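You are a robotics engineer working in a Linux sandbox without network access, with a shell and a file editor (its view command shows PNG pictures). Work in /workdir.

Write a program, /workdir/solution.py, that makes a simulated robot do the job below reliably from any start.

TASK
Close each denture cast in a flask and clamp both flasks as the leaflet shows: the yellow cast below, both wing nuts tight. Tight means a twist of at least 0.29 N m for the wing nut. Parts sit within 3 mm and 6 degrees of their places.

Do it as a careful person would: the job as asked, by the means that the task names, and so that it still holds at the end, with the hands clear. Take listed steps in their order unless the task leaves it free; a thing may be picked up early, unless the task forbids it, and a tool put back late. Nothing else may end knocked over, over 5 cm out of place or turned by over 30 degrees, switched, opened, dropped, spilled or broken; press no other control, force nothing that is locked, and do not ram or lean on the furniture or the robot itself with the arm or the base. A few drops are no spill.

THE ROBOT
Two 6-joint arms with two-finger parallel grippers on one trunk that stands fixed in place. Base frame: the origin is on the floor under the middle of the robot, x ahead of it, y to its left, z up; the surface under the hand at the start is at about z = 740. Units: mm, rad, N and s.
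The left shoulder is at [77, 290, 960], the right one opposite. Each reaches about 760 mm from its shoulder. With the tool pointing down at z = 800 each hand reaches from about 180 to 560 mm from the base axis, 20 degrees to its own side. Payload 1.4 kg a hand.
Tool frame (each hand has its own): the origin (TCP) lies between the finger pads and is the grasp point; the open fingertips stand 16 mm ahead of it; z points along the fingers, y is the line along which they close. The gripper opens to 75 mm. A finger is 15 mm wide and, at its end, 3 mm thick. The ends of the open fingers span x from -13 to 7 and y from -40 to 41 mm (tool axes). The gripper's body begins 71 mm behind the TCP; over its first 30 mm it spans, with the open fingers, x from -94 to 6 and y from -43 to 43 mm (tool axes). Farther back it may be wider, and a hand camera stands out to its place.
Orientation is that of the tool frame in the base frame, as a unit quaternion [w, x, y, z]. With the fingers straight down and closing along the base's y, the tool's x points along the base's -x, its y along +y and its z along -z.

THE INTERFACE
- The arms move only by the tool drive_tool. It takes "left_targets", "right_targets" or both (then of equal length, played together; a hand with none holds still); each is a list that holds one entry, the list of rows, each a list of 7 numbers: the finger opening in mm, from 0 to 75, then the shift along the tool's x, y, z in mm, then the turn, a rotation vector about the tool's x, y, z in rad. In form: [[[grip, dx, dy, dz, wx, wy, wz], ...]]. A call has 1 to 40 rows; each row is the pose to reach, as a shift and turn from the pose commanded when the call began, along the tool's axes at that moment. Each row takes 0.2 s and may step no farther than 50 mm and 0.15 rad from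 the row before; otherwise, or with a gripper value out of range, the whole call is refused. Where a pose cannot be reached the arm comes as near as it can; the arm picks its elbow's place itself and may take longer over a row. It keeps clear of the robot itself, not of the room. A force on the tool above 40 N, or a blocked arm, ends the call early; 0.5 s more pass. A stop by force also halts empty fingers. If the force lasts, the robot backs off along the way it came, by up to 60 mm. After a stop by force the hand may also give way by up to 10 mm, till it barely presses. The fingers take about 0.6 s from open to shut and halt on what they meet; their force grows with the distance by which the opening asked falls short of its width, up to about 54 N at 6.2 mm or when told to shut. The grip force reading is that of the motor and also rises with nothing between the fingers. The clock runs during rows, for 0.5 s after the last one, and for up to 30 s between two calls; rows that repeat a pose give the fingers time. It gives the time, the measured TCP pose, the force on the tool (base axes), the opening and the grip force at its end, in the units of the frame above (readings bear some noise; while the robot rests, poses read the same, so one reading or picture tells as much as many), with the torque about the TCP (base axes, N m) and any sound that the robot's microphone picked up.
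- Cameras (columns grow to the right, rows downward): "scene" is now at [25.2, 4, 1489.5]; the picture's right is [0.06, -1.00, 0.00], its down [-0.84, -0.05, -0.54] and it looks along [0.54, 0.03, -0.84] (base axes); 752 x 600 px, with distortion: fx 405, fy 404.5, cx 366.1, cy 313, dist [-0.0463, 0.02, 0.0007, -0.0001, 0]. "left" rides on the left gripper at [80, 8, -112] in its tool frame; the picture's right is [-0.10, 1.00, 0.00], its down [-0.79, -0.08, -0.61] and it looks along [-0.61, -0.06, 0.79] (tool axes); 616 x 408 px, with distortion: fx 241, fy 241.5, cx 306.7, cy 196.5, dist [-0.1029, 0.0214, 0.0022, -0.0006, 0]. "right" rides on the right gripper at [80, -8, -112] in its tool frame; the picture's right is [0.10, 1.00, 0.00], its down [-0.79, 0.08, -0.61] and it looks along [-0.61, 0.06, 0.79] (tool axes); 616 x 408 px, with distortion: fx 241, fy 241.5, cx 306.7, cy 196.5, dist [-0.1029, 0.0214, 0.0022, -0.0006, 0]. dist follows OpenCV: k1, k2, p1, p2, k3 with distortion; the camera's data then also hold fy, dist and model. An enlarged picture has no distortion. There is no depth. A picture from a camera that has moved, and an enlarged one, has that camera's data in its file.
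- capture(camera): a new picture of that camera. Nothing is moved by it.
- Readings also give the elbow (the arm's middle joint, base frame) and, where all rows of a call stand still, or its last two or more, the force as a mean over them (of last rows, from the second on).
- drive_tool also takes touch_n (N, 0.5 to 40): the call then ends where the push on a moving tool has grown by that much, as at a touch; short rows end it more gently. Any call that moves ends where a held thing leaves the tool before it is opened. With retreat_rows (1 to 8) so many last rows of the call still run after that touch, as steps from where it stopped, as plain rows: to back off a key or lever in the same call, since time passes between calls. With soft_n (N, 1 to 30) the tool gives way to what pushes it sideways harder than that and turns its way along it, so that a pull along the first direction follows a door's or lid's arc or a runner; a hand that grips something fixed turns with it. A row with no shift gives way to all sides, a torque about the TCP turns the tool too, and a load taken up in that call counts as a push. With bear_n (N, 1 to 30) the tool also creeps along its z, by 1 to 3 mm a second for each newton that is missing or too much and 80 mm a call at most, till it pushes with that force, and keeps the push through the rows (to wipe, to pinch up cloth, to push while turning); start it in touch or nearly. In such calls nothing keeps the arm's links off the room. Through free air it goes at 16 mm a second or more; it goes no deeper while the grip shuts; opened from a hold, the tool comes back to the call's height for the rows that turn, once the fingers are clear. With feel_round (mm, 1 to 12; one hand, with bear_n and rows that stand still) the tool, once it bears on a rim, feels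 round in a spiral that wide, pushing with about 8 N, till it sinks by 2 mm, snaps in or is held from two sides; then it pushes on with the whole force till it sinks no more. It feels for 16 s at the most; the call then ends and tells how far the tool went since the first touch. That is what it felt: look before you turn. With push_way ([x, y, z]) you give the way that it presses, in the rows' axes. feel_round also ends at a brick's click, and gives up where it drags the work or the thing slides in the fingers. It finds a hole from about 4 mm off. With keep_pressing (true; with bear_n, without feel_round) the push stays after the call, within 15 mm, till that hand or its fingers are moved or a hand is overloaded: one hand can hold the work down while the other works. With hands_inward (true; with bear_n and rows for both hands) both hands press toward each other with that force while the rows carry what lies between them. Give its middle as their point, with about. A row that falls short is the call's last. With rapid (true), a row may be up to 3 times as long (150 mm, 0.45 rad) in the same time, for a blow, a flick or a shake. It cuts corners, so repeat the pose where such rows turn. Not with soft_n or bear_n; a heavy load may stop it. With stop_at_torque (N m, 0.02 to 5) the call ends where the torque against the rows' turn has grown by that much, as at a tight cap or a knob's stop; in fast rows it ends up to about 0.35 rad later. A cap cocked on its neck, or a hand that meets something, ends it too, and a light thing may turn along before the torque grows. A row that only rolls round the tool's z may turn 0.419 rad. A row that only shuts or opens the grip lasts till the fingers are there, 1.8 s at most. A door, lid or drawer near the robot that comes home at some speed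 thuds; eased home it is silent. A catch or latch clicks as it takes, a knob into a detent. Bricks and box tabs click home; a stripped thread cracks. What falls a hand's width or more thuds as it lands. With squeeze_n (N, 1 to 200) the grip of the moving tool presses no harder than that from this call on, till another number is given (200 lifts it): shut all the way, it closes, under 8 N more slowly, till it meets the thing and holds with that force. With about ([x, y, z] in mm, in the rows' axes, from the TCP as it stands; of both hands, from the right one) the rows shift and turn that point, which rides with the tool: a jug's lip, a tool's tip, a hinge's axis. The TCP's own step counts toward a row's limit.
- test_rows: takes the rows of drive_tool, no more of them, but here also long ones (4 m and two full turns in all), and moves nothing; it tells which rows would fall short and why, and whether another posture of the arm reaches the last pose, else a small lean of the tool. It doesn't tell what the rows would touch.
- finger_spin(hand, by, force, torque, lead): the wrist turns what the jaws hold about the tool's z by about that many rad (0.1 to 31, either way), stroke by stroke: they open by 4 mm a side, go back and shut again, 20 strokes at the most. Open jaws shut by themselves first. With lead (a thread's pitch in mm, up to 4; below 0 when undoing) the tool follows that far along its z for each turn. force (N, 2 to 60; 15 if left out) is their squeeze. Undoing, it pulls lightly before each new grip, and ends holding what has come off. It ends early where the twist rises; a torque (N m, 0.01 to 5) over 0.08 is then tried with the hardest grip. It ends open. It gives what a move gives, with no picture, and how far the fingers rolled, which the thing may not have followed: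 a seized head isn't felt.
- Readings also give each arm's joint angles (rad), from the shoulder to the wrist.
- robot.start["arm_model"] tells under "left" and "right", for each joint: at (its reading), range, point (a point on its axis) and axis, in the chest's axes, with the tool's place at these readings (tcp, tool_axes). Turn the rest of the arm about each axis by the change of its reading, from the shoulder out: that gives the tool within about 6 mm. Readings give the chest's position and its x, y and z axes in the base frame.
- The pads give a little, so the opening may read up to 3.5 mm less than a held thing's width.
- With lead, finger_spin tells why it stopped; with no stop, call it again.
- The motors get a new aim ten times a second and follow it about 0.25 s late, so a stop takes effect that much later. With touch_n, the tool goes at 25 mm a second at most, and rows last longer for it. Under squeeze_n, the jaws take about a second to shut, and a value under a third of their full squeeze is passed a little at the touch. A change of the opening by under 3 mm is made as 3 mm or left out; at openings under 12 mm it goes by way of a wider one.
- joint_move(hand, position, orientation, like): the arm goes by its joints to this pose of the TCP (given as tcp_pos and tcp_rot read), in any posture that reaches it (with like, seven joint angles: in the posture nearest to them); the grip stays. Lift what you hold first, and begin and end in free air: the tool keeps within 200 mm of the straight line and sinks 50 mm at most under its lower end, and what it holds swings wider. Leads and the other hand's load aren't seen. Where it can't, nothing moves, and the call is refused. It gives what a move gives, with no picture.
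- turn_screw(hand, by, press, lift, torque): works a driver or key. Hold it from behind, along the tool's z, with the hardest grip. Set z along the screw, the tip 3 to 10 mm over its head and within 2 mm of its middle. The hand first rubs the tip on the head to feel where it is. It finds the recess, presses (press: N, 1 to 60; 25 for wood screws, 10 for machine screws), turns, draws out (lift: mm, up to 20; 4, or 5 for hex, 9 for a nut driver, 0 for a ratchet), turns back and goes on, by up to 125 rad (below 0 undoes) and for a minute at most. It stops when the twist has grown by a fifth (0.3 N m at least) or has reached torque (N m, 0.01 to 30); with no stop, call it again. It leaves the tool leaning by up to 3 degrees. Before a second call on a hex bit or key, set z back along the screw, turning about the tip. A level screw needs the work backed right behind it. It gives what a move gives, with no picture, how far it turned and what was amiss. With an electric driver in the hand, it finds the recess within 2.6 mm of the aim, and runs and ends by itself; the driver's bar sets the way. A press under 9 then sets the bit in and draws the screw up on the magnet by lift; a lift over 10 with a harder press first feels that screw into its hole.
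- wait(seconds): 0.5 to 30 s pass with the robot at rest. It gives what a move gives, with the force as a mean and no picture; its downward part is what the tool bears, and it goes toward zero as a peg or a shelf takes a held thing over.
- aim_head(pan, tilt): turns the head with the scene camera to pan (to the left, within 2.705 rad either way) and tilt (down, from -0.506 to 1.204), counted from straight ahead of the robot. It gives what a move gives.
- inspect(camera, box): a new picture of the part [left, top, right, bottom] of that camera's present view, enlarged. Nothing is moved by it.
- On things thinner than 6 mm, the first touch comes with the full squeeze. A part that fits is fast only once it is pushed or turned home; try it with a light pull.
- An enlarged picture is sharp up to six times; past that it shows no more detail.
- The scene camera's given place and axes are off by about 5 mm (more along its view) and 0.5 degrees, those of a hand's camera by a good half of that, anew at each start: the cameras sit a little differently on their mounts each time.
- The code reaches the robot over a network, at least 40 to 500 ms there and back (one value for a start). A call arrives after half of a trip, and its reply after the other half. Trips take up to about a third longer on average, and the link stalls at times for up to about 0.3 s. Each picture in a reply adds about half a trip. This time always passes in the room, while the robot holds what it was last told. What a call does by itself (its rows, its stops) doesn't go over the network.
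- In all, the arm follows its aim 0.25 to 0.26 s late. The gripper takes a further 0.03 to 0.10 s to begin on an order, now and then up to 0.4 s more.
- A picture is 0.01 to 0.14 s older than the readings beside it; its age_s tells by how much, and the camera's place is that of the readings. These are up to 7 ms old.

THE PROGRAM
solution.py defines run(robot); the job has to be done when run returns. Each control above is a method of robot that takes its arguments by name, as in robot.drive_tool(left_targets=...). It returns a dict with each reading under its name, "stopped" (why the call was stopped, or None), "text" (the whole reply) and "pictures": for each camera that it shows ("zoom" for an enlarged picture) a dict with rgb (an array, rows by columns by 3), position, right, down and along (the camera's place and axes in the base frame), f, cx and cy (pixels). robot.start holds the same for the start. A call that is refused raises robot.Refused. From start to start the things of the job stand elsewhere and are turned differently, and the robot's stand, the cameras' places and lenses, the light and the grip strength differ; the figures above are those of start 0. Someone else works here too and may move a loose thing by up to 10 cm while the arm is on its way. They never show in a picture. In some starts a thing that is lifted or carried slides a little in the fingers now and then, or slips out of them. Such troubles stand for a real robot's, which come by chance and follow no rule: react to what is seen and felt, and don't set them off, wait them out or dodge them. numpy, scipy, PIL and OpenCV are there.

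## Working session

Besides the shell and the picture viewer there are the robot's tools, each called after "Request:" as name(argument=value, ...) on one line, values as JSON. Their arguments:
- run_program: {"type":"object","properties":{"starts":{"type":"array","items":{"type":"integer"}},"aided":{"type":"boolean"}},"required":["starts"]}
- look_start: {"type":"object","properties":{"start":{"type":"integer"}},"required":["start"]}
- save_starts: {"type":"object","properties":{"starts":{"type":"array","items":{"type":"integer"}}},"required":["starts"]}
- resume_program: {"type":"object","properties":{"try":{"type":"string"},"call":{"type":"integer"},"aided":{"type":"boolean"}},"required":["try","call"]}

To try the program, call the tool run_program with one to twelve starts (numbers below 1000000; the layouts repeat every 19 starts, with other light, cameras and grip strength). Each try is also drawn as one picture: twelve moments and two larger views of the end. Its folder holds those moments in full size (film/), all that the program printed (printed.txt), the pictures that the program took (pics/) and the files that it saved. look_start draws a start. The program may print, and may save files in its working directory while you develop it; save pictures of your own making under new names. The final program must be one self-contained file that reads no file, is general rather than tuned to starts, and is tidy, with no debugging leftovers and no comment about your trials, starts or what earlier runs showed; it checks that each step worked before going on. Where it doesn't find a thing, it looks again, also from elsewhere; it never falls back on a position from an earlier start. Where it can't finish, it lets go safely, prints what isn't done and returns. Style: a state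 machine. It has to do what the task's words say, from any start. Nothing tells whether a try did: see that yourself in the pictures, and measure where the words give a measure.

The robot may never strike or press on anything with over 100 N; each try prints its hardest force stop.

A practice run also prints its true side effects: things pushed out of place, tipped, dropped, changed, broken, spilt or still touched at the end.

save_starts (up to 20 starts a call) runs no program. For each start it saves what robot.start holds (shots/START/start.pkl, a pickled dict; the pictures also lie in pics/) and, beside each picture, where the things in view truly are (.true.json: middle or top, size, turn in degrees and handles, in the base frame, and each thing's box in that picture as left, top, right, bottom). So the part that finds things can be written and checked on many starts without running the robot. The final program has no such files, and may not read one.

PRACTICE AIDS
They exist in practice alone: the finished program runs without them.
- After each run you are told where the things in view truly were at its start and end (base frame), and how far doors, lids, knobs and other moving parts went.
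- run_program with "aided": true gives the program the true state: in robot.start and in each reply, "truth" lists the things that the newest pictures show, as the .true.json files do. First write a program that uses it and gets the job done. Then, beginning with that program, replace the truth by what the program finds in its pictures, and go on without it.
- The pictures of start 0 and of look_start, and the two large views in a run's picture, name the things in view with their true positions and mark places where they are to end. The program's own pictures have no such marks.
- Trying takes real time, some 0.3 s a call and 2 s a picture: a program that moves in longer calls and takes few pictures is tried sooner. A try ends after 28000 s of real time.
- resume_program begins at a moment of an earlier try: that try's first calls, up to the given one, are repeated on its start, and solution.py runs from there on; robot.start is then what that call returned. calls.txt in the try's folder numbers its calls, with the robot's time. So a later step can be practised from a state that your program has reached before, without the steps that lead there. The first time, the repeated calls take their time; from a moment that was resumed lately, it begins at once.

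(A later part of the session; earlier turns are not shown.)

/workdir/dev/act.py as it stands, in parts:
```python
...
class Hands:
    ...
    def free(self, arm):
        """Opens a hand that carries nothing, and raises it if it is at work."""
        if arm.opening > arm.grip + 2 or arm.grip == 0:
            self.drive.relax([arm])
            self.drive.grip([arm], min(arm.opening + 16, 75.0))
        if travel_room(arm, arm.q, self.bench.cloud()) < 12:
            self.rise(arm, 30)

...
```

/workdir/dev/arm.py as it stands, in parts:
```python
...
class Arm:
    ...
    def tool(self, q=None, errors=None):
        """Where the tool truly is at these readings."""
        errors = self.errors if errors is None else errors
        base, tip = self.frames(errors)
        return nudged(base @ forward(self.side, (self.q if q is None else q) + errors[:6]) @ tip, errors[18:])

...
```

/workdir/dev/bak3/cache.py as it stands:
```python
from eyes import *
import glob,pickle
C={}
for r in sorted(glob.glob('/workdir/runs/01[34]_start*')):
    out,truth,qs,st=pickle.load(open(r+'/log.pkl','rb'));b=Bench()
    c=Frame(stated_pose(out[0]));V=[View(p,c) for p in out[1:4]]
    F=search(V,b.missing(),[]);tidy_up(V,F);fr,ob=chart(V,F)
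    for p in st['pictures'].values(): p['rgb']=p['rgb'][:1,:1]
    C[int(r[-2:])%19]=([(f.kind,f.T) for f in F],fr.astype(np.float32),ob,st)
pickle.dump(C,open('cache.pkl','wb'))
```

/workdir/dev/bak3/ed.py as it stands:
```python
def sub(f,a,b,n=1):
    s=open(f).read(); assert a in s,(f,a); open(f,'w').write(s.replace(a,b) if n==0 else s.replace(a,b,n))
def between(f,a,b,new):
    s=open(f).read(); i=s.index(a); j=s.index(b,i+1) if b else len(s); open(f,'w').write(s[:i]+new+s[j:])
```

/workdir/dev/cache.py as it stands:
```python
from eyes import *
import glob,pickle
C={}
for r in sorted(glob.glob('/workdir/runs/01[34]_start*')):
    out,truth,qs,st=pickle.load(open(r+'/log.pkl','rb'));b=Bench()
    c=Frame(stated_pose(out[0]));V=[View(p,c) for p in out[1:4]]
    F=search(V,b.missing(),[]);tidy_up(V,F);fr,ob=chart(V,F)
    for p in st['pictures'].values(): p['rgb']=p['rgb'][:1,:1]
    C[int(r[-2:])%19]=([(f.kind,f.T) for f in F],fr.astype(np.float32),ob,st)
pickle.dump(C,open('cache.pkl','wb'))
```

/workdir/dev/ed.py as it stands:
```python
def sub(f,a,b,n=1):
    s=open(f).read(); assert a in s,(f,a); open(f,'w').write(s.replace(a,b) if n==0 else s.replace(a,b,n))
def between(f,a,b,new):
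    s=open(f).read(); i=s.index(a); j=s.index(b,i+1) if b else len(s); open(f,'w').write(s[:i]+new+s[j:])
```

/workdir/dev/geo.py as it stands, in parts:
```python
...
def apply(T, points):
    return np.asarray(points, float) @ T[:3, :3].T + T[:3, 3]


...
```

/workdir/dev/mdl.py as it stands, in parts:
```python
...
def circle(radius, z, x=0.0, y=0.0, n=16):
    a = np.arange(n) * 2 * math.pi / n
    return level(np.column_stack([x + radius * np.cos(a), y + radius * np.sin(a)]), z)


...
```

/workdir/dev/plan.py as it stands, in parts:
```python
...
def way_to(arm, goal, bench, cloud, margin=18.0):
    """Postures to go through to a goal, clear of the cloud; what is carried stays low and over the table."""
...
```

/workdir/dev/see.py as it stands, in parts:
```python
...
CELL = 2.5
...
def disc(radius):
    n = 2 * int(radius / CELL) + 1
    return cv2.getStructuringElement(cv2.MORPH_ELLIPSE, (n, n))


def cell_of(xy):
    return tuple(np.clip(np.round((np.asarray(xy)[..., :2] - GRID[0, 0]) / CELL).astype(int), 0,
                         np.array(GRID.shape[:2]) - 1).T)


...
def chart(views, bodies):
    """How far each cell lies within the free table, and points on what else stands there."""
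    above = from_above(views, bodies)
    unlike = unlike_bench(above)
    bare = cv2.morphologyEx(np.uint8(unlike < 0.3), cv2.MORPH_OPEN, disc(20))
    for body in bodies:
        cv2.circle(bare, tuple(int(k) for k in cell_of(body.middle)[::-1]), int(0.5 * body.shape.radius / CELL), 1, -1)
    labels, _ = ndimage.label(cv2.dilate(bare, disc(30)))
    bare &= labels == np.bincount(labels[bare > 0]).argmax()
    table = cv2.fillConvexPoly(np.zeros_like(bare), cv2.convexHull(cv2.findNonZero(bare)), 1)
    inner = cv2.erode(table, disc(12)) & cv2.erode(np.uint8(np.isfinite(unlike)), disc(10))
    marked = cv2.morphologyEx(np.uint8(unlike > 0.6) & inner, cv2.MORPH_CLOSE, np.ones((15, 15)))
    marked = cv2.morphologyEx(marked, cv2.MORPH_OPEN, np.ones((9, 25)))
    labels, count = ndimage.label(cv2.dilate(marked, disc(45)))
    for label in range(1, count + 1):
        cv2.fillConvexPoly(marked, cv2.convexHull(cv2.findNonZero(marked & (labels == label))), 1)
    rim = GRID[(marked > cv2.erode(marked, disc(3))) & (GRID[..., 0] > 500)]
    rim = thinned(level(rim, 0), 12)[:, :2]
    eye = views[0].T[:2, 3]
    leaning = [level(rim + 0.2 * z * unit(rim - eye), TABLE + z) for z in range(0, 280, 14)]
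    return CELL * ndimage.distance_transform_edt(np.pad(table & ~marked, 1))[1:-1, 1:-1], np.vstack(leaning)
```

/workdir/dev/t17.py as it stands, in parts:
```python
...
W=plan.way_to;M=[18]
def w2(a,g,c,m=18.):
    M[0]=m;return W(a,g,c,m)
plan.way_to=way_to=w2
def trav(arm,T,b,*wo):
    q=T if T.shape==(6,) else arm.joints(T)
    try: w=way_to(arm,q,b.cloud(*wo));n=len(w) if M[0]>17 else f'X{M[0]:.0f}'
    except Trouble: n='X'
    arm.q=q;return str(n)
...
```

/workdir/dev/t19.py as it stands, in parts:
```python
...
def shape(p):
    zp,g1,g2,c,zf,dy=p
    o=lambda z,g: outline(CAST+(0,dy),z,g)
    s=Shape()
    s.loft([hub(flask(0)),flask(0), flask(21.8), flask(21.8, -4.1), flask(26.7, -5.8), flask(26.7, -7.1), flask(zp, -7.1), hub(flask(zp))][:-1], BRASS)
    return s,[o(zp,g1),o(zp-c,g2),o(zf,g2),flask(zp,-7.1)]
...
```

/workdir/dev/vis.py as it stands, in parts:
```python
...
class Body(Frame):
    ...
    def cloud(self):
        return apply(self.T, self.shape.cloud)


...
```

View /workdir/m1.png

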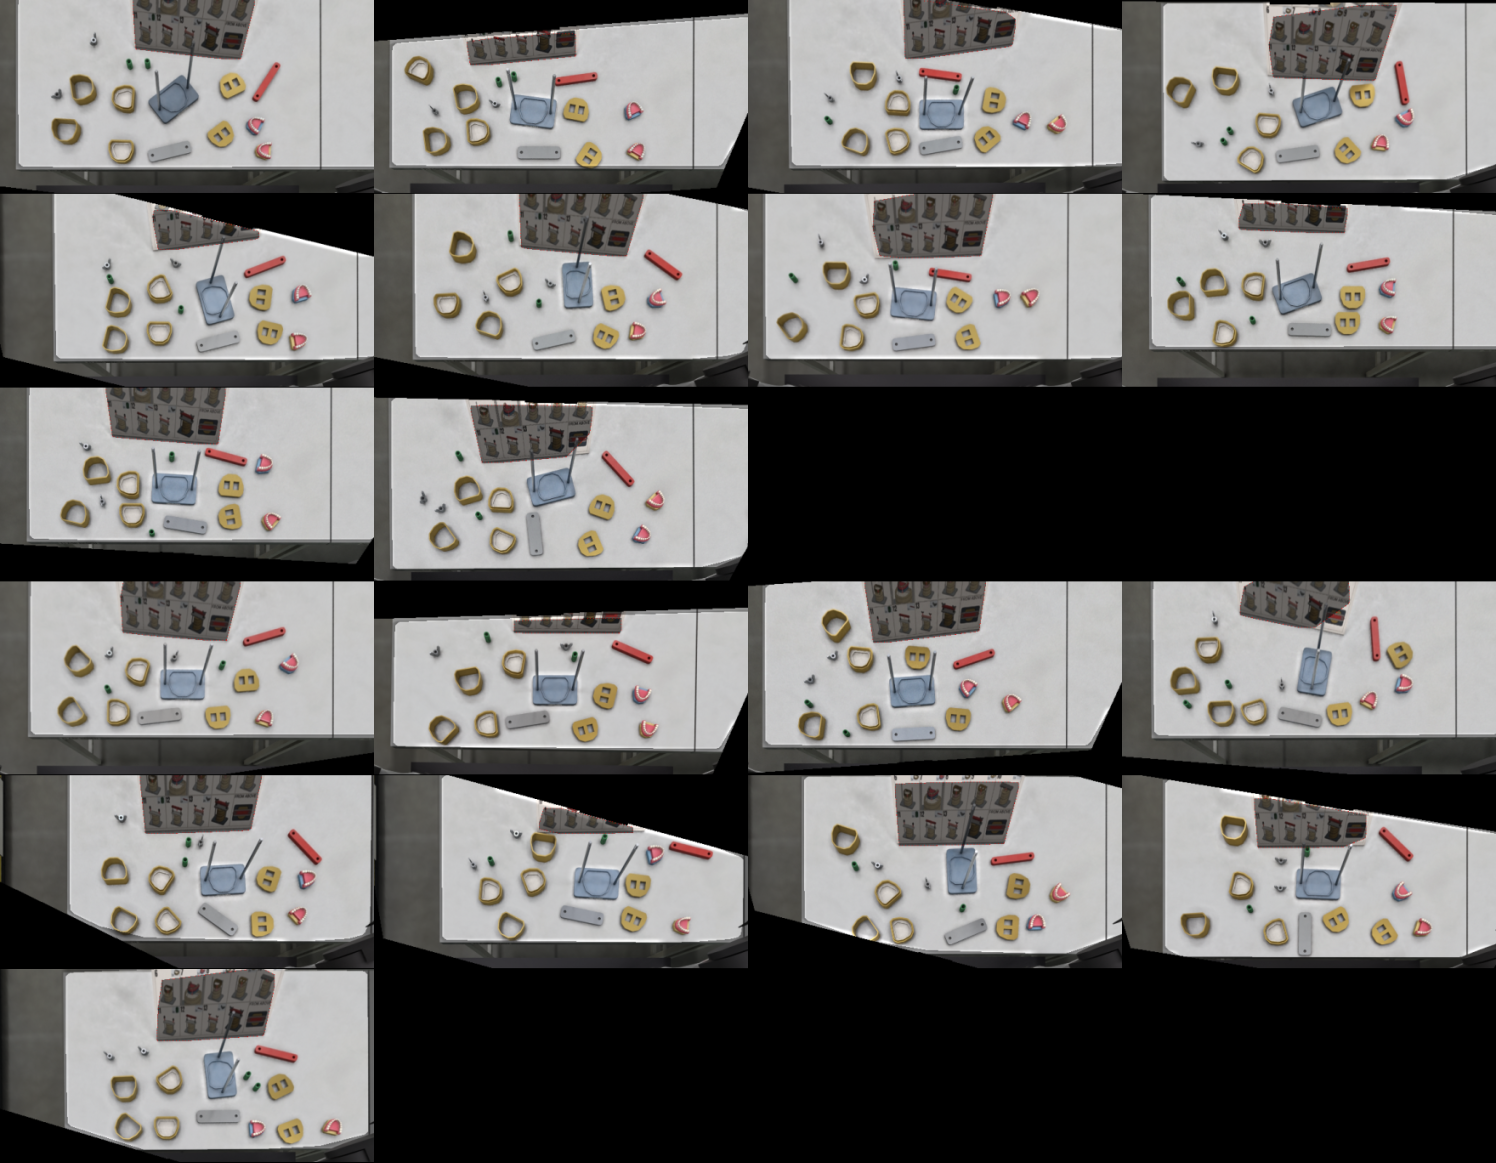

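```bash
cd /workdir/dev; python3 - <<'P'
from ed import *
between('see.py', "    bare = cv2.morphologyEx(np.uint8(unlike < 0.3)", "    labels, _ = ndimage.label(cv2.dilate(bare", """    bare, marked = cv2.morphologyEx(np.uint8(unlike < 0.3), cv2.MORPH_OPEN, disc(20)), np.uint8(unlike > 0.6)
    for body in bodies:
        centre = tuple(int(k) for k in cell_of(body.middle)[::-1])
        cv2.circle(bare, centre, int(0.5 * body.shape.radius / CELL), 1, -1)
        cv2.circle(marked, centre, int(40 / CELL), 0, -1)
""")
between('see.py', "    inner = cv2.erode(table", "    marked = cv2.morphologyEx(marked, cv2.MORPH_OPEN", "    marked = cv2.morphologyEx(marked & cv2.erode(table, disc(12)), cv2.MORPH_CLOSE, np.ones((15, 15)))\n")
sub('t17.py','def w2(a,g,c,m=18.):\n    M[0]=m;return W(a,g,c,m)','def w2(a,g,b,c,m=18.):\n    M[0]=m;return W(a,g,b,c,m)\nPATHS=[]')
sub('t17.py',"""    try: w=way_to(arm,q,b.cloud(*wo));n=len(w) if M[0]>17 else f'X{M[0]:.0f}'
""","""    try:
        t=time.time();w=way_to(arm,q,b,b.cloud(*wo));n=len(w) if M[0]>17 else f'X{M[0]:.0f}'
        if arm.held:
            st=[arm.q,*w];P=np.array([apply(arm.tool(x)@arm.hold,arm.held.shape.middle*(1,1,0)) for a,c in zip(st,st[1:]) for x in np.linspace(a,c,12)])
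            PATHS.append((s,arm.held.kind,P,b.free[cell_of(P)].min(),time.time()-t))
""")
open('t17.py','a').write("pickle.dump(PATHS,open(f'paths{sys.argv[1]}.pkl','wb'))\n")
P
python3 cache.py; (python3 t17.py 0 1 2 3 4 5 6 7 8 9 > o1.txt & python3 t17.py 10 11 12 13 14 15 16 17 18 > o2.txt; wait); cat o1.txt o2.txt
```

```text
Still running in the background as job /tmp/bash_jobs.1000/eb193f2a8384 (pid 7773).
```

```bash
cd /workdir/dev; cat o1.txt o2.txt; uptime; ps aux | grep t17 | head -3
```

```text
0 82s pla~L2.3p0 | 345,0,-90 r367 | botR1.7p-10 yelR2.9p0 rinL1.5p0 lidR0.2p0 botL1.7p-10 bluR3.0p0 rinL2.1p10 lid~R3.8p20 lidR0.4p0 plaL3.6p10 spr~L5.5p38 sprL1.7p0 spr~L6.0p44 sprR1.7p0 yokR1.4p20 nutL1.5p0 nut~L7.5p50 nutR1.2p0
1 77s pla~R2.2p0 | 345,0,-90 r367 | botL1.6p-10 yel~R5.2p0 yelR3.0p0 rinL1.5p0 lidR0.8p10 bot~L4.3p30 botL0.8p0 blu~R5.2p0 bluR2.9p0 rinL0.8p0 lid~R2.7p0 lidR0.4p0 plaR3.6p10 sprL2.4p20 sprL5.0p-20 RAKEr p30 l109 a-0.00 yokR1.0p10 nutL1.2p0 nut~R6.1p44 nutR1.2p0
2 92s pla~R2.6p0 bot~L2.1p0 bot~L2.6p10 | 345,0,-90 r367 | botL1.7p0 yelR2.9p0 rinL1.4p0 lidR0.4p0 botL0.8p0 blu~R5.2p0 bluR3.0p0 rinL1.3p0 lid~R2.7p0 lidR0.4p0 plaR3.6p10 sprL1.7p0 sprR1.9p0 yok~R6.9p-30 yokR0.9p10 nutL1.3p0 nut~R5.4p44 nutR1.1p0
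3 96s pla~L2.4p0 bot~L2.2p0 | 345,-20,-90 r380 | botL3.6p-10 yel~R5.2p0 yelR2.9p0 rin~L3.9p0 rinL1.5p0 lidR0.3p0 botL1.4p-10 bluR2.8p0 rinL1.6p20 lidR3.2p20 plaL3.7p10 sprL1.8p0 spr~L4.4p0 sprR1.9p10 yokR1.4p20 nutL1.3p0 nut~L6.2p30 nutR1.3p0
10 81s pla~L2.6p0 | 355,0,-90 r375 | bot~L3.6p0 botL1.5p-10 yel~R5.2p0 yelR2.9p0 rin~L3.7p0 rinL1.5p0 lidR0.2p0 botL3.2p-20 blu~R6.9p38 bluR2.7p0 rin~L3.2p0 rinL0.7p0 lid~R2.6p0 lidR0.4p0 plaL3.8p10 sprL1.7p0 sprR2.1p0 RAKEr p45 l181 a0.00 yokR0.9p10 nut~L4.7p30 nutL1.2p0 nut~R6.5p38
11 82s pla~L2.4p0 | 345,0,-90 r367 | bot~L3.8p0 botL1.7p-10 yelR2.7p0 rinL1.5p0 lidR0.2p0 bot~L3.6p0 botL0.7p0 bluR2.7p0 rinL0.9p0 lidR0.4p0 plaL3.8p10 sprR4.3p-20 spr~L5.9p44 sprL1.7p0 RAKEr p38 l119 a0.00 yokR0.9p10 nut~L6.1p30 nutL1.3p0 nut~R6.5p44 nutR1.3p0
12 89s pla~L2.3p0 | 345,0,-90 r367 | botL3.7p-10 yel~R5.3p0 yelR2.9p0 rinL1.6p0 lidR0.2p0 botL2.2p-10 blu~R5.3p0 bluR3.0p0 rin~L5.4p50 rinL0.9p0 lid~R4.5p44 lidR0.2p0 plaL3.7p10 sprL1.6p0 sprL3.4p-10 yok~R11.0p50 yokR0.7p10 nutL1.3p0 nut~L5.7p38 nutR1.3p0
13 104s pla~R2.5p0 lid~R2.1p0 bot~L2.2p0 nut~L3.1p20 | 355,0,-90 r375 | bot~L4.2p0 botL1.8p-10 yel~R5.2p0 yelR2.9p0 rinL2.1p0 lidR0.2p0 botL3.0p-20 bluR2.9p0 rinL1.0p0 lid~R5.0p38 lidR0.4p0 plaR3.7p10 sprL1.7p0 sprL3.7p-10 yok~R4.6p38 yokR0.7p10 nutL1.2p0 nut~L7.3p50 nutR1.2p0
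 01:51:05 up 16:08,  0 users,  load average: 2.47, 2.23, 1.56
agent     7806  0.0  0.0   4320  2684 ?        S    01:51   0:00 grep t17
```

```bash
cd /workdir/dev; cat /tmp/bash_jobs.1000/eb193f2a8384/stdout | tail -30; cat o1.txt o2.txt | cut -c1-220; wc -l *.py
```

```text
0 82s pla~L2.3p0 | 345,0,-90 r367 | botR1.7p-10 yelR2.9p0 rinL1.5p0 lidR0.2p0 botL1.7p-10 bluR3.0p0 rinL2.1p10 lid~R3.8p20 lidR0.4p0 plaL3.6p10 spr~L5.5p38 sprL1.7p0 spr~L6.0p44 sprR1.7p0 yokR1.4p20 nutL1.5p0 nut~L7.5p50 nutR1.2p0
1 77s pla~R2.2p0 | 345,0,-90 r367 | botL1.6p-10 yel~R5.2p0 yelR3.0p0 rinL1.5p0 lidR0.8p10 bot~L4.3p30 botL0.8p0 blu~R5.2p0 bluR2.9p0 rinL0.8p0 lid~R2.7p0 lidR0.4p0 plaR3.6p10 sprL2.4p20 sprL5.0p-20 RAKEr p30 l109 a-0.00 yokR1.0p10 nutL1.2p0 nut~R6.1p44 nutR1.2p0
2 92s pla~R2.6p0 bot~L2.1p0 bot~L2.6p10 | 345,0,-90 r367 | botL1.7p0 yelR2.9p0 rinL1.4p0 lidR0.4p0 botL0.8p0 blu~R5.2p0 bluR3.0p0 rinL1.3p0 lid~R2.7p0 lidR0.4p0 plaR3.6p10 sprL1.7p0 sprR1.9p0 yok~R6.9p-30 yokR0.9p10 nutL1.3p0 nut~R5.4p44 nutR1.1p0
3 96s pla~L2.4p0 bot~L2.2p0 | 345,-20,-90 r380 | botL3.6p-10 yel~R5.2p0 yelR2.9p0 rin~L3.9p0 rinL1.5p0 lidR0.3p0 botL1.4p-10 bluR2.8p0 rinL1.6p20 lidR3.2p20 plaL3.7p10 sprL1.8p0 spr~L4.4p0 sprR1.9p10 yokR1.4p20 nutL1.3p0 nut~L6.2p30 nutR1.3p0
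4 114s pla~R2.4p0 bot~L2.1p0 spr~R2.4p0[p12X9] | 345,-20,90 r380 | bot~L3.4p0 botL1.1p0 yelR2.5p0 rinL1.3p0[pX414] lidR0.4p0 botL0.7p0 bluR3.1p10 rinL0.9p0 lid~R2.6p0 lidR0.4p0 plaR3.8p10 sprR1.6p0 sprL2.0p0 yok~R5.2p-20 yokR0.9p10 nut~L4.7p30 nutL1.2p0 nut~R6.2p44 nutR1.2p0
5 104s pla~L2.3p0 spr~L2.3p0 nut~R4.8p-20 | 345,0,90 r367 | botL1.4p0 yelR2.6p0 rinL1.2p0[pX415] lidR0.4p0 bot~L2.7p0 botL0.5p0 blu~R4.9p0 bluR2.6p0 rin~L4.7p38 rinL0.9p0 lid~R2.7p0 lidR0.4p0 plaL3.7p10 sprL1.7p0 spr~L8.6p55 sprR1.7p0 RAKEr p38 l141 a-0.00 yokR0.9p10 nutL1.2p0 nutR1.3p0
6 85s pla~R2.3p0 | 345,0,-90 r367 | botL1.6p-10 yel~R5.3p0 yelR3.0p0 rinL1.5p0 lidR0.3p0 botL0.9p0 bluR3.0p0 rinL1.6p20 lidR0.4p0 plaR3.7p10 sprL2.3p20 spr~L5.7p38 sprR1.7p0 yok~R5.0p-20 yokR0.9p10 nut~L4.2p20 nutL1.2p0 nut~L6.4p44 nutR1.3p0
7 79s pla~R2.3p0 | 355,0,-90 r375 | botL1.6p-10 yelR2.9p0 rinL1.6p0 lidR0.2p0 botL2.0p-10 bluR2.9p0 rinL1.5p10 lidR0.2p0 plaR3.6p10 sprL1.7p0 sprL2.4p20 RAKEr p38 l115 a0.00 yokR1.0p10 nut~L8.2p50 nutL1.3p0 nut~L10.6p50 nutR1.2p0
8 93s spr~L2.1p0 pla~R2.2p0 bot~L2.2p0 | 360,0,-90 r379 | bot~L3.9p0 botL1.5p-10 yelR3.0p0 rinL1.4p-10 lidR0.4p0 bot~L3.2p0 botL0.9p0 blu~R7.5p20 bluR2.9p0 rinL1.6p10 lid~R2.9p0 lidR0.4p0 plaR3.7p10 sprL1.7p0 spr~R5.9p44 sprR1.7p0 yok~R8.8p50 yokR0.7p10 nutL1.2p0 nut~L6.7p38 nutR1.2p0
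9 93s pla~R2.3p0 | 345,-20,90 r380 | botL1.2p0 yelR3.1p0 rinL2.4p-10[pX413] lidR0.2p0 botL1.1p0 bluR2.6p0 rinL1.0p0 lidR1.0p10 plaR3.6p10 sprL1.8p0 spr~L5.7p30 sprR1.7p0 yokR1.5p20 nutL1.2p0 nut~L4.6p0 nutR2.3p0
10 81s pla~L2.6p0 | 355,0,-90 r375 | bot~L3.6p0 botL1.5p-10 yel~R5.2p0 yelR2.9p0 rin~L3.7p0 rinL1.5p0 lidR0.2p0 botL3.2p-20 blu~R6.9p38 bluR2.7p0 rin~L3.2p0 rinL0.7p0 lid~R2.6p0 lidR0.4p0 plaL3.8p10 sprL1.7p0 sprR2.1p0 RAKEr p45 l181 a0.00 yokR0.9p10 nut~L4.7p30 nutL1.2p0 nut~R6.5p38
11 82s pla~L2.4p0 | 345,0,-90 r367 | bot~L3.8p0 botL1.7p-10 yelR2.7p0 rinL1.5p0 lidR0.2p0 bot~L3.6p0 botL0.7p0 bluR2.7p0 rinL0.9p0 lidR0.4p0 plaL3.8p10 sprR4.3p-20 spr~L5.9p44 sprL1.7p0 RAKEr p38 l119 a0.00 yokR0.9p10 nut~L6.1p30 nutL1.3p0 nut~R6.5p44 nutR1.3p0
12 89s pla~L2.3p0 | 345,0,-90 r367 | botL3.7p-10 yel~R5.3p0 yelR2.9p0 rinL1.6p0 lidR0.2p0 botL2.2p-10 blu~R5.3p0 bluR3.0p0 rin~L5.4p50 rinL0.9p0 lid~R4.5p44 lidR0.2p0 plaL3.7p10 sprL1.6p0 sprL3.4p-10 yok~R11.0p50 yokR0.7p10 nutL1.3p0 nut~L5.7p38 nutR1.3p0
13 104s pla~R2.5p0 lid~R2.1p0 bot~L2.2p0 nut~L3.1p20 | 355,0,-90 r375 | bot~L4.2p0 botL1.8p-10 yel~R5.2p0 yelR2.9p0 rinL2.1p0 lidR0.2p0 botL3.0p-20 bluR2.9p0 rinL1.0p0 lid~R5.0p38 lidR0.4p0 plaR3.7p10 sprL1.7p0 sprL3.7p-10 yok~R4.6p38 yokR0.7p10 nutL1.2p0 nut~L7.3p50 nutR1.2p0
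14 92s bot~L2.0p0 pla~R2.3p0 bot~L2.4p0 | 345,0,-90 r367 | botL3.6p-10 yel~R5.2p0 yelR3.0p0 rin~L3.8p0 rinL1.4p0 lidR0.4p0 bot~L3.1p0 botL0.7p0 blu~R5.9p10 bluR3.0p0 rinR1.2p20 lidR0.4p0 plaR3.6p10 sprR2.7p20 spr~R5.6p38 sprL1.7p0 RAKEr p45 l159 a0.00 yokR0.9p10 nut~R5.5p44 nutR1.1p0 nut~L7.7p50 nutL1.4p0
15 87s rin~L2.1p0 pla~R2.2p0 bot~L2.4p0 | 345,0,-90 r367 | botL1.6p-10 yelR2.8p0 rin~L3.7p0 rinL1.4p0 lidR0.2p0 botL1.6p10 bluR4.9p-10 rin~L5.0p44 rinL1.0p0 lidR0.2p0 plaR3.6p10 sprL2.2p0 spr~R5.7p38 sprR1.7p0 RAKEr p45 l167 a0.00 yokR1.0p10 nutL3.5p0 nut~L6.5p44 nutR1.1p0
16 127s bot~L2.1p0 spr~R2.2p0 bot~L2.1p0 nut~L3.6p-10 | 345,0,90 r367 | botL1.2p0 yel~R5.4p10 yelR2.7p0[1X9] rin~L3.6p0[pX411] rinL1.3p0 lidR0.4p0 botL0.5p0 bluR2.5p0 rin~L4.1p30 rinL0.7p0 lidR0.4p0 plaR3.9p10 sprR1.7p0 sprL1.9p10 yokR3.6p10 nutL1.3p0 nut~L6.5p30 nutR1.2p0
17 119s pla~R2.2p0 bot~L2.1p0 lid~R2.4p0 nut~L3.8p30 | 345,0,90 r367 | botL1.2p0 yelR2.5p0[p21X9] rin~L3.5p0[pX411] rinL1.3p0 lid~R2.6p0 lidR0.4p0 botL0.7p0 blu~R4.9p0 bluR2.6p0 rin~L4.6p38 rinL0.7p0 lid~R2.7p0 lidR0.4p0 plaR3.6p10 sprL1.7p0 spr~R5.8p38 sprR1.7p0 yok~R5.8p44 yokR0.7p10 nut~L3.7p10 nutL1.2p0 nut~R6.1p44
18 128s bot~L2.1p0 pla~R2.4p0 bot~L2.3p0 | 345,-20,90 r380 | botL1.2p0 yelR2.5p0[p21X9] rin~L3.5p0[pX411] rinL1.3p0 lidR0.3p0 bot~L2.7p0 botL0.5p0 bluR2.5p0 rinL1.4p0 lidR0.4p0 plaR3.7p10 sprR1.6p0 sprR2.5p-10 yok~R7.5p-10 yokR0.7p10 nutL1.4p0 nut~L6.2p30 nutR1.5p0
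0 82s pla~L2.3p0 | 345,0,-90 r367 | botR1.7p-10 yelR2.9p0 rinL1.5p0 lidR0.2p0 botL1.7p-10 bluR3.0p0 rinL2.1p10 lid~R3.8p20 lidR0.4p0 plaL3.6p10 spr~L5.5p38 sprL1.7p0 spr~L6.0p44 sprR1.7p0 yokR1.4p20 nutL1.5p0 nut~L7.5p50
1 77s pla~R2.2p0 | 345,0,-90 r367 | botL1.6p-10 yel~R5.2p0 yelR3.0p0 rinL1.5p0 lidR0.8p10 bot~L4.3p30 botL0.8p0 blu~R5.2p0 bluR2.9p0 rinL0.8p0 lid~R2.7p0 lidR0.4p0 plaR3.6p10 sprL2.4p20 sprL5.0p-20 RAKEr p30 l109 a-0.00 
2 92s pla~R2.6p0 bot~L2.1p0 bot~L2.6p10 | 345,0,-90 r367 | botL1.7p0 yelR2.9p0 rinL1.4p0 lidR0.4p0 botL0.8p0 blu~R5.2p0 bluR3.0p0 rinL1.3p0 lid~R2.7p0 lidR0.4p0 plaR3.6p10 sprL1.7p0 sprR1.9p0 yok~R6.9p-30 yokR0.9p10 nutL
3 96s pla~L2.4p0 bot~L2.2p0 | 345,-20,-90 r380 | botL3.6p-10 yel~R5.2p0 yelR2.9p0 rin~L3.9p0 rinL1.5p0 lidR0.3p0 botL1.4p-10 bluR2.8p0 rinL1.6p20 lidR3.2p20 plaL3.7p10 sprL1.8p0 spr~L4.4p0 sprR1.9p10 yokR1.4p20 nutL1.3p0
4 114s pla~R2.4p0 bot~L2.1p0 spr~R2.4p0[p12X9] | 345,-20,90 r380 | bot~L3.4p0 botL1.1p0 yelR2.5p0 rinL1.3p0[pX414] lidR0.4p0 botL0.7p0 bluR3.1p10 rinL0.9p0 lid~R2.6p0 lidR0.4p0 plaR3.8p10 sprR1.6p0 sprL2.0p0 yok~R5.2p-20
5 104s pla~L2.3p0 spr~L2.3p0 nut~R4.8p-20 | 345,0,90 r367 | botL1.4p0 yelR2.6p0 rinL1.2p0[pX415] lidR0.4p0 bot~L2.7p0 botL0.5p0 blu~R4.9p0 bluR2.6p0 rin~L4.7p38 rinL0.9p0 lid~R2.7p0 lidR0.4p0 plaL3.7p10 sprL1.7p0 spr~L8.
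6 85s pla~R2.3p0 | 345,0,-90 r367 | botL1.6p-10 yel~R5.3p0 yelR3.0p0 rinL1.5p0 lidR0.3p0 botL0.9p0 bluR3.0p0 rinL1.6p20 lidR0.4p0 plaR3.7p10 sprL2.3p20 spr~L5.7p38 sprR1.7p0 yok~R5.0p-20 yokR0.9p10 nut~L4.2p20 nutL1.2p0 
7 79s pla~R2.3p0 | 355,0,-90 r375 | botL1.6p-10 yelR2.9p0 rinL1.6p0 lidR0.2p0 botL2.0p-10 bluR2.9p0 rinL1.5p10 lidR0.2p0 plaR3.6p10 sprL1.7p0 sprL2.4p20 RAKEr p38 l115 a0.00 yokR1.0p10 nut~L8.2p50 nutL1.3p0 nut~L10.6p50 
8 93s spr~L2.1p0 pla~R2.2p0 bot~L2.2p0 | 360,0,-90 r379 | bot~L3.9p0 botL1.5p-10 yelR3.0p0 rinL1.4p-10 lidR0.4p0 bot~L3.2p0 botL0.9p0 blu~R7.5p20 bluR2.9p0 rinL1.6p10 lid~R2.9p0 lidR0.4p0 plaR3.7p10 sprL1.7p0 spr~R5.9p44
9 93s pla~R2.3p0 | 345,-20,90 r380 | botL1.2p0 yelR3.1p0 rinL2.4p-10[pX413] lidR0.2p0 botL1.1p0 bluR2.6p0 rinL1.0p0 lidR1.0p10 plaR3.6p10 sprL1.8p0 spr~L5.7p30 sprR1.7p0 yokR1.5p20 nutL1.2p0 nut~L4.6p0 nutR2.3p0
10 81s pla~L2.6p0 | 355,0,-90 r375 | bot~L3.6p0 botL1.5p-10 yel~R5.2p0 yelR2.9p0 rin~L3.7p0 rinL1.5p0 lidR0.2p0 botL3.2p-20 blu~R6.9p38 bluR2.7p0 rin~L3.2p0 rinL0.7p0 lid~R2.6p0 lidR0.4p0 plaL3.8p10 sprL1.7p0 sprR2.1p0 R
11 82s pla~L2.4p0 | 345,0,-90 r367 | bot~L3.8p0 botL1.7p-10 yelR2.7p0 rinL1.5p0 lidR0.2p0 bot~L3.6p0 botL0.7p0 bluR2.7p0 rinL0.9p0 lidR0.4p0 plaL3.8p10 sprR4.3p-20 spr~L5.9p44 sprL1.7p0 RAKEr p38 l119 a0.00 yokR0.9p10 nu
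12 89s pla~L2.3p0 | 345,0,-90 r367 | botL3.7p-10 yel~R5.3p0 yelR2.9p0 rinL1.6p0 lidR0.2p0 botL2.2p-10 blu~R5.3p0 bluR3.0p0 rin~L5.4p50 rinL0.9p0 lid~R4.5p44 lidR0.2p0 plaL3.7p10 sprL1.6p0 sprL3.4p-10 yok~R11.0p50 yokR0.7
13 104s pla~R2.5p0 lid~R2.1p0 bot~L2.2p0 nut~L3.1p20 | 355,0,-90 r375 | bot~L4.2p0 botL1.8p-10 yel~R5.2p0 yelR2.9p0 rinL2.1p0 lidR0.2p0 botL3.0p-20 bluR2.9p0 rinL1.0p0 lid~R5.0p38 lidR0.4p0 plaR3.7p10 sprL1.7p0 sprL3.7p-
14 92s bot~L2.0p0 pla~R2.3p0 bot~L2.4p0 | 345,0,-90 r367 | botL3.6p-10 yel~R5.2p0 yelR3.0p0 rin~L3.8p0 rinL1.4p0 lidR0.4p0 bot~L3.1p0 botL0.7p0 blu~R5.9p10 bluR3.0p0 rinR1.2p20 lidR0.4p0 plaR3.6p10 sprR2.7p20 spr~R5.6p38
15 87s rin~L2.1p0 pla~R2.2p0 bot~L2.4p0 | 345,0,-90 r367 | botL1.6p-10 yelR2.8p0 rin~L3.7p0 rinL1.4p0 lidR0.2p0 botL1.6p10 bluR4.9p-10 rin~L5.0p44 rinL1.0p0 lidR0.2p0 plaR3.6p10 sprL2.2p0 spr~R5.7p38 sprR1.7p0 RAKEr p45 
16 127s bot~L2.1p0 spr~R2.2p0 bot~L2.1p0 nut~L3.6p-10 | 345,0,90 r367 | botL1.2p0 yel~R5.4p10 yelR2.7p0[1X9] rin~L3.6p0[pX411] rinL1.3p0 lidR0.4p0 botL0.5p0 bluR2.5p0 rin~L4.1p30 rinL0.7p0 lidR0.4p0 plaR3.9p10 sprR1.7p0 
17 119s pla~R2.2p0 bot~L2.1p0 lid~R2.4p0 nut~L3.8p30 | 345,0,90 r367 | botL1.2p0 yelR2.5p0[p21X9] rin~L3.5p0[pX411] rinL1.3p0 lid~R2.6p0 lidR0.4p0 botL0.7p0 blu~R4.9p0 bluR2.6p0 rin~L4.6p38 rinL0.7p0 lid~R2.7p0 lidR0.4p0
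18 128s bot~L2.1p0 pla~R2.4p0 bot~L2.3p0 | 345,-20,90 r380 | botL1.2p0 yelR2.5p0[p21X9] rin~L3.5p0[pX411] rinL1.3p0 lidR0.3p0 bot~L2.7p0 botL0.5p0 bluR2.5p0 rinL1.4p0 lidR0.4p0 plaR3.7p10 sprR1.6p0 sprR2.5p-10 yok~R7.5p-
   473 act.py
   300 arm.py
    10 cache.py
     6 ck.py
    25 dbg.py
    36 e1.py
    26 e2.py
    28 e3.py
    32 e4.py
    34 e5.py
    19 e6.py
    22 e7.py
    11 e8.py
     4 ed.py
   218 eyes.py
    42 ffit.py
    46 fit2.py
    51 fitgeo.py
   104 geo.py
   230 job.py
    35 kerr.py
    34 kerr2.py
    24 kin0.py
    59 kin1.py
    12 lay.py
   148 mdl.py
     9 mont.py
    69 par.py
   103 parts.py
   342 plan.py
    16 plot.py
   148 room.py
   171 see.py
     7 show.py
    21 t1.py
     9 t10.py
    16 t11.py
    10 t12.py
    24 t13.py
    13 t14.py
    19 t15.py
    14 t16.py
    53 t17.py
    16 t18.py
    26 t19.py
    12 t2.py
    12 t20.py
    18 t21.py
     8 t22.py
    56 t23.py
    10 t24.py
    35 t25.py
    11 t26.py
     7 t27.py
    19 t28.py
    55 t29.py
    16 t3.py
     9 t30.py
    14 t31.py
    16 t4.py
     8 t5.py
    29 t6.py
    15 t7.py
    20 t8.py
     5 t9.py
    16 v.py
   321 vis.py
    43 x1.py
    27 x2.py
    18 x3.py
  3915 total
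```

```bash
cd /workdir/dev; cat job.py
```

```text
from act import *
# ---------------------------------------------------------------- the job

MOST_STATES, MOST_TROUBLES = 400, 30


class Job:
    """The state machine: each state does its work and returns the next state, or None at the end."""

    def __init__(self, robot):
        self.hands = Hands(robot)
        self.bench, self.eyes, self.arms = self.hands.bench, self.hands.eyes, self.hands.arms
        self.move, self.drag, self.screws = None, None, []
        self.troubles, self.pulls, self.attempts, self.surveys = 0, 0, 0, 0

    def run(self):
        state = self.begin
        state = resumed(self) or state  #DBG
        for count in itertools.count():
            if checkpoint(self, state): return  #DBG
            try:
                state = state()
            except Exception as trouble:
                print(f'{state.__name__}: {trouble}') if self.troubles < 8 else 0
                log('TROUBLE', repr(trouble)); blame(trouble)  #DBG
                self.troubles += 1
                state = None if state == self.finish else self.finish if state == self.give_up else self.recover
            if not state:
                return self.report()
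            if (self.troubles > MOST_TROUBLES or count > MOST_STATES) and state != self.finish:
                state = self.give_up

    def begin(self):
        for arm in self.arms:
            self.eyes.calibrate(arm)
        self.hands.drive.follow({arm: swing(arm, arm.q, PARKED[arm.side]) for arm in self.arms})
        return self.survey

    def survey(self):
        self.hands.park(*self.arms)
        for turn in (0, -0.3, 0.3):
            self.eyes.survey(turn)
            if not self.bench.missing():
                break
        self.surveys += 1
        return self.choose

    def choose(self):
        bench = self.bench
        if not bench.clamp:
            return self.look_again('the clamp is not to be found')
        if self.slack():
            return self.wind
        if len(bench.clamp.riders) == len(STEPS):
            return self.finish
        log('clamp', bench.clamp.T[:2, 3], math.degrees(yaw_of(bench.clamp.T)), 'reach', post_reach(bench.clamp.T))  #DBG
        kind, self.attempts = STEPS[len(bench.clamp.riders)][0], 0
        far = not bench.clamp.riders and self.pulls < 3 and post_reach(bench.clamp.T) > 398 + 8 * self.pulls
        self.drag = far and plan_drag(bench, self.arms)
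        self.move = self.drag and clearing_move(bench, self.arms, self.drag)
        if self.drag and not self.move:
            return self.pull
        self.move = self.move or next_move(bench, self.arms)
        m = self.move  #DBG
        log('MOVE', m and (m.part.kind, m.arm.name, round(m.cost, 1), 'p', round(math.degrees(m.grasp.pitch)), m.part.T[:2, 3].round(), m.to_seat or m.goal[:2, 3].round()))  #DBG
        if self.move:
            return self.take
        rakes = (plan_rake(bench, self.arms, part) for part in bench.loose if part.kind == kind and part.T[2, 3] < TABLE + 10)
        self.move = next(filter(None, rakes), None)
        log('RAKE', self.move and (self.move.way, self.move.pitch, self.move.length))  #DBG
        return self.rake if self.move else self.look_again(f'no {kind} is within reach')

    def look_again(self, reason):
        print(reason)
        return self.survey if self.surveys < 3 else self.give_up

    def rake(self):
        self.hands.rake(self.move)
        self.surveys = 0
        return self.survey

    def pull(self):
        self.hands.pull(self.drag)
        self.pulls, self.surveys = self.pulls + 1, 0
        return self.survey

    def take(self):
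        self.surveys = 0
        self.hands.take(self.move)
        return self.put_on if self.move.to_seat else self.set_down

    def set_down(self):
        self.hands.set_down(self.move)
        return self.survey if self.bench.missing() else self.choose

    def put_on(self):
        self.hands.put_on(self.move)
        return self.thread if self.move.part.kind == 'nut' else self.leave

    def leave(self):
        self.hands.leave(self.move)
        return self.check

    def check(self):
        self.hands.check(self.move)
        return self.choose

    def thread(self):
        self.screws.insert(0, self.hands.start_thread(self.move))
        return self.wind

    def wanted_twist(self):
        return TIGHT if len(self.screws) == len(POSTS) else SNUG

    def slack(self):
        return [screw for screw in self.screws if screw.twist < self.wanted_twist()]

    def wind(self):
        """One stroke.  The nut that was tightened last may have eased the other, so that is tried once more."""
        screw = self.slack()[0]
        self.hands.wind(screw, self.wanted_twist())
        if screw in self.slack():
            return self.wind
        if screw is not self.screws[0]:
            self.screws[0].twist = NEARLY_TIGHT
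        self.hands.rise(screw.arm, 32)
        return self.choose

    def recover(self):
        hands, move = self.hands, self.move
        for arm in self.arms:
            if not arm.held:
                hands.free(arm)
            elif arm.opening < max(move.grasp.width - 12, 1.5):
                print(f'the {arm.held.kind} has slipped out of the hand')
                part = hands.let_go(arm, move.grasp.opening)
                if move.to_seat and norm(part.T[:2, 3] - move.goal[:2, 3]) < 30:
                    self.bench.loose.append(part)
                    hands.rise(arm, 20)
                    return self.check
            else:
                self.attempts += 1
                if move.to_seat:
                    hands.lift_off(move)
                return self.put_on if move.to_seat and self.attempts < 3 else self.put_aside
        return self.survey

    def put_aside(self):
        move, bench = self.move, self.bench
        for self.move in relay(bench, move.part, [move], [], bench.cloud(), around(bench.clamp, 45)):
            self.hands.set_down(self.move)
            move.part.botched.append(move.grasp)
            return self.survey
        raise Trouble(f'no free place for the {move.part.kind}')

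    def give_up(self):
        for arm in self.arms:
            if arm.held:
                if self.move.to_seat:
                    self.hands.lift_off(self.move)
                self.put_aside()
        return self.finish

    def finish(self):
        for arm in self.arms:
            if arm.held:
                self.hands.lower_away(arm)
            self.hands.free(arm)
        self.hands.park(*self.arms)

    def report(self):
        left = [f'the {kind} is not on' for kind, _, _ in STEPS[len(self.bench.stack[1:]):]]
        left += ['a wing nut is not tight' for screw in self.screws if screw.twist < NEARLY_TIGHT or screw.height() > 3]
        print('Not done: ' + '; '.join(left) if left else 'Both flasks are clamped and both wing nuts are tight.')


def run(robot):
    robot = Proxy(robot)  #DBG
    if config().get('resume'):  #DBG
        job = Job.__new__(Job); job.eyes = Eyes.__new__(Eyes); job.eyes.robot = robot  #DBG
        return job.run()  #DBG
    Job(robot).run()


class Proxy:  #DBG
    def __init__(s, r): s.r = r; s.start = r.start; s.Refused = r.Refused; s.config = config()  #DBG
    def __getattr__(s, n):  #DBG
        def call(**k):  #DBG
            overtime()  #DBG
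            r = getattr(s.r, n)(**k); DBG['calls'] = DBG.get('calls', 0) + 1  #DBG
            t = r.get('truth'); DBG['time'] = r.get('time', DBG.get('time'))  #DBG
            if t is not None: DBG['truth'] = t['things'] if isinstance(t, dict) else t  #DBG
            if r.get('stopped'): log('STOPPED', r['stopped'], r.get('left_tcp_pos'), r.get('right_tcp_pos'))  #DBG
            odd = [l for l in r.get('text', '').split('\n') if l and 'joints allow' not in l and not l.startswith(('time', 'left_', 'right_', 'chest', 'head pan'))]  #DBG
            if odd and n == 'drive_tool': log('TEXT', str(odd)[:200])  #DBG
            return r  #DBG
        return call  #DBG
def blame(t):  #DBG
    import traceback  #DBG
    if not isinstance(t, (Trouble, Stopped)): log('BUG', traceback.format_exc())  #DBG
def overtime():  #DBG
    import time  #DBG
    if time.time() - DBG.setdefault('t0', time.time()) > config().get('cap', 3000): log('OVERTIME'); raise SystemExit('overtime')  #DBG
def config():  #DBG
    return DBG.setdefault('config', CONFIG)  #DBG
def pickler():  #DBG
    import pickle  #DBG
    class P(pickle.Pickler):  #DBG
        def persistent_id(s, o):  #DBG
            if isinstance(o, Proxy): return ('robot', 0)  #DBG
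            if isinstance(o, type) and globals().get(o.__name__) is o and o.__module__ == Job.__module__: return ('class', o.__name__)  #DBG
            if isinstance(o, Shape): return ('shape', [k for k in SHAPES if SHAPES[k] is o][0])  #DBG
    return P  #DBG
def checkpoint(job, state):  #DBG
    log('STATE', state.__name__, 'robot time', DBG.get('time'))  #DBG
    with open(f'ck{DBG.get("calls", 0)}_{state.__name__}.pkl', 'wb') as f:  #DBG
        free = job.bench.free  #DBG
        job.bench.free = free if free is None else np.minimum(free, 255).astype(np.uint8)  #DBG
        for lens in job.eyes.lenses.values(): lens['rgb'] = np.zeros(lens['rgb'].shape[:2] + (0,))  #DBG
        pickler()(f).dump((job.__dict__, state.__name__, DBG.get('calls', 0)))  #DBG
    return config().get('until') and config()['until'](job, state.__name__)  #DBG
def resumed(job):  #DBG
    import pickle  #DBG
    if not config().get('resume'): return None  #DBG
    robot = job.eyes.robot  #DBG
    class U(pickle.Unpickler):  #DBG
        def persistent_load(s, p): return robot if p[0] == 'robot' else globals()[p[1]] if p[0] == 'class' else SHAPES[p[1]]  #DBG
    d, name, DBG['calls'] = U(open(config()['resume'], 'rb')).load()  #DBG
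    job.__dict__.update(d); job.troubles = 0; Body.botched = []; Body.places = []; Arm.adrift = False; [job.__dict__.setdefault(k, v) for k, v in dict(screws=[], attempts=0, surveys=0, turned=0.0).items()]; config().get('fix', lambda j: 0)(job)  #DBG
    return getattr(job, config().get('state', name))  #DBG
```

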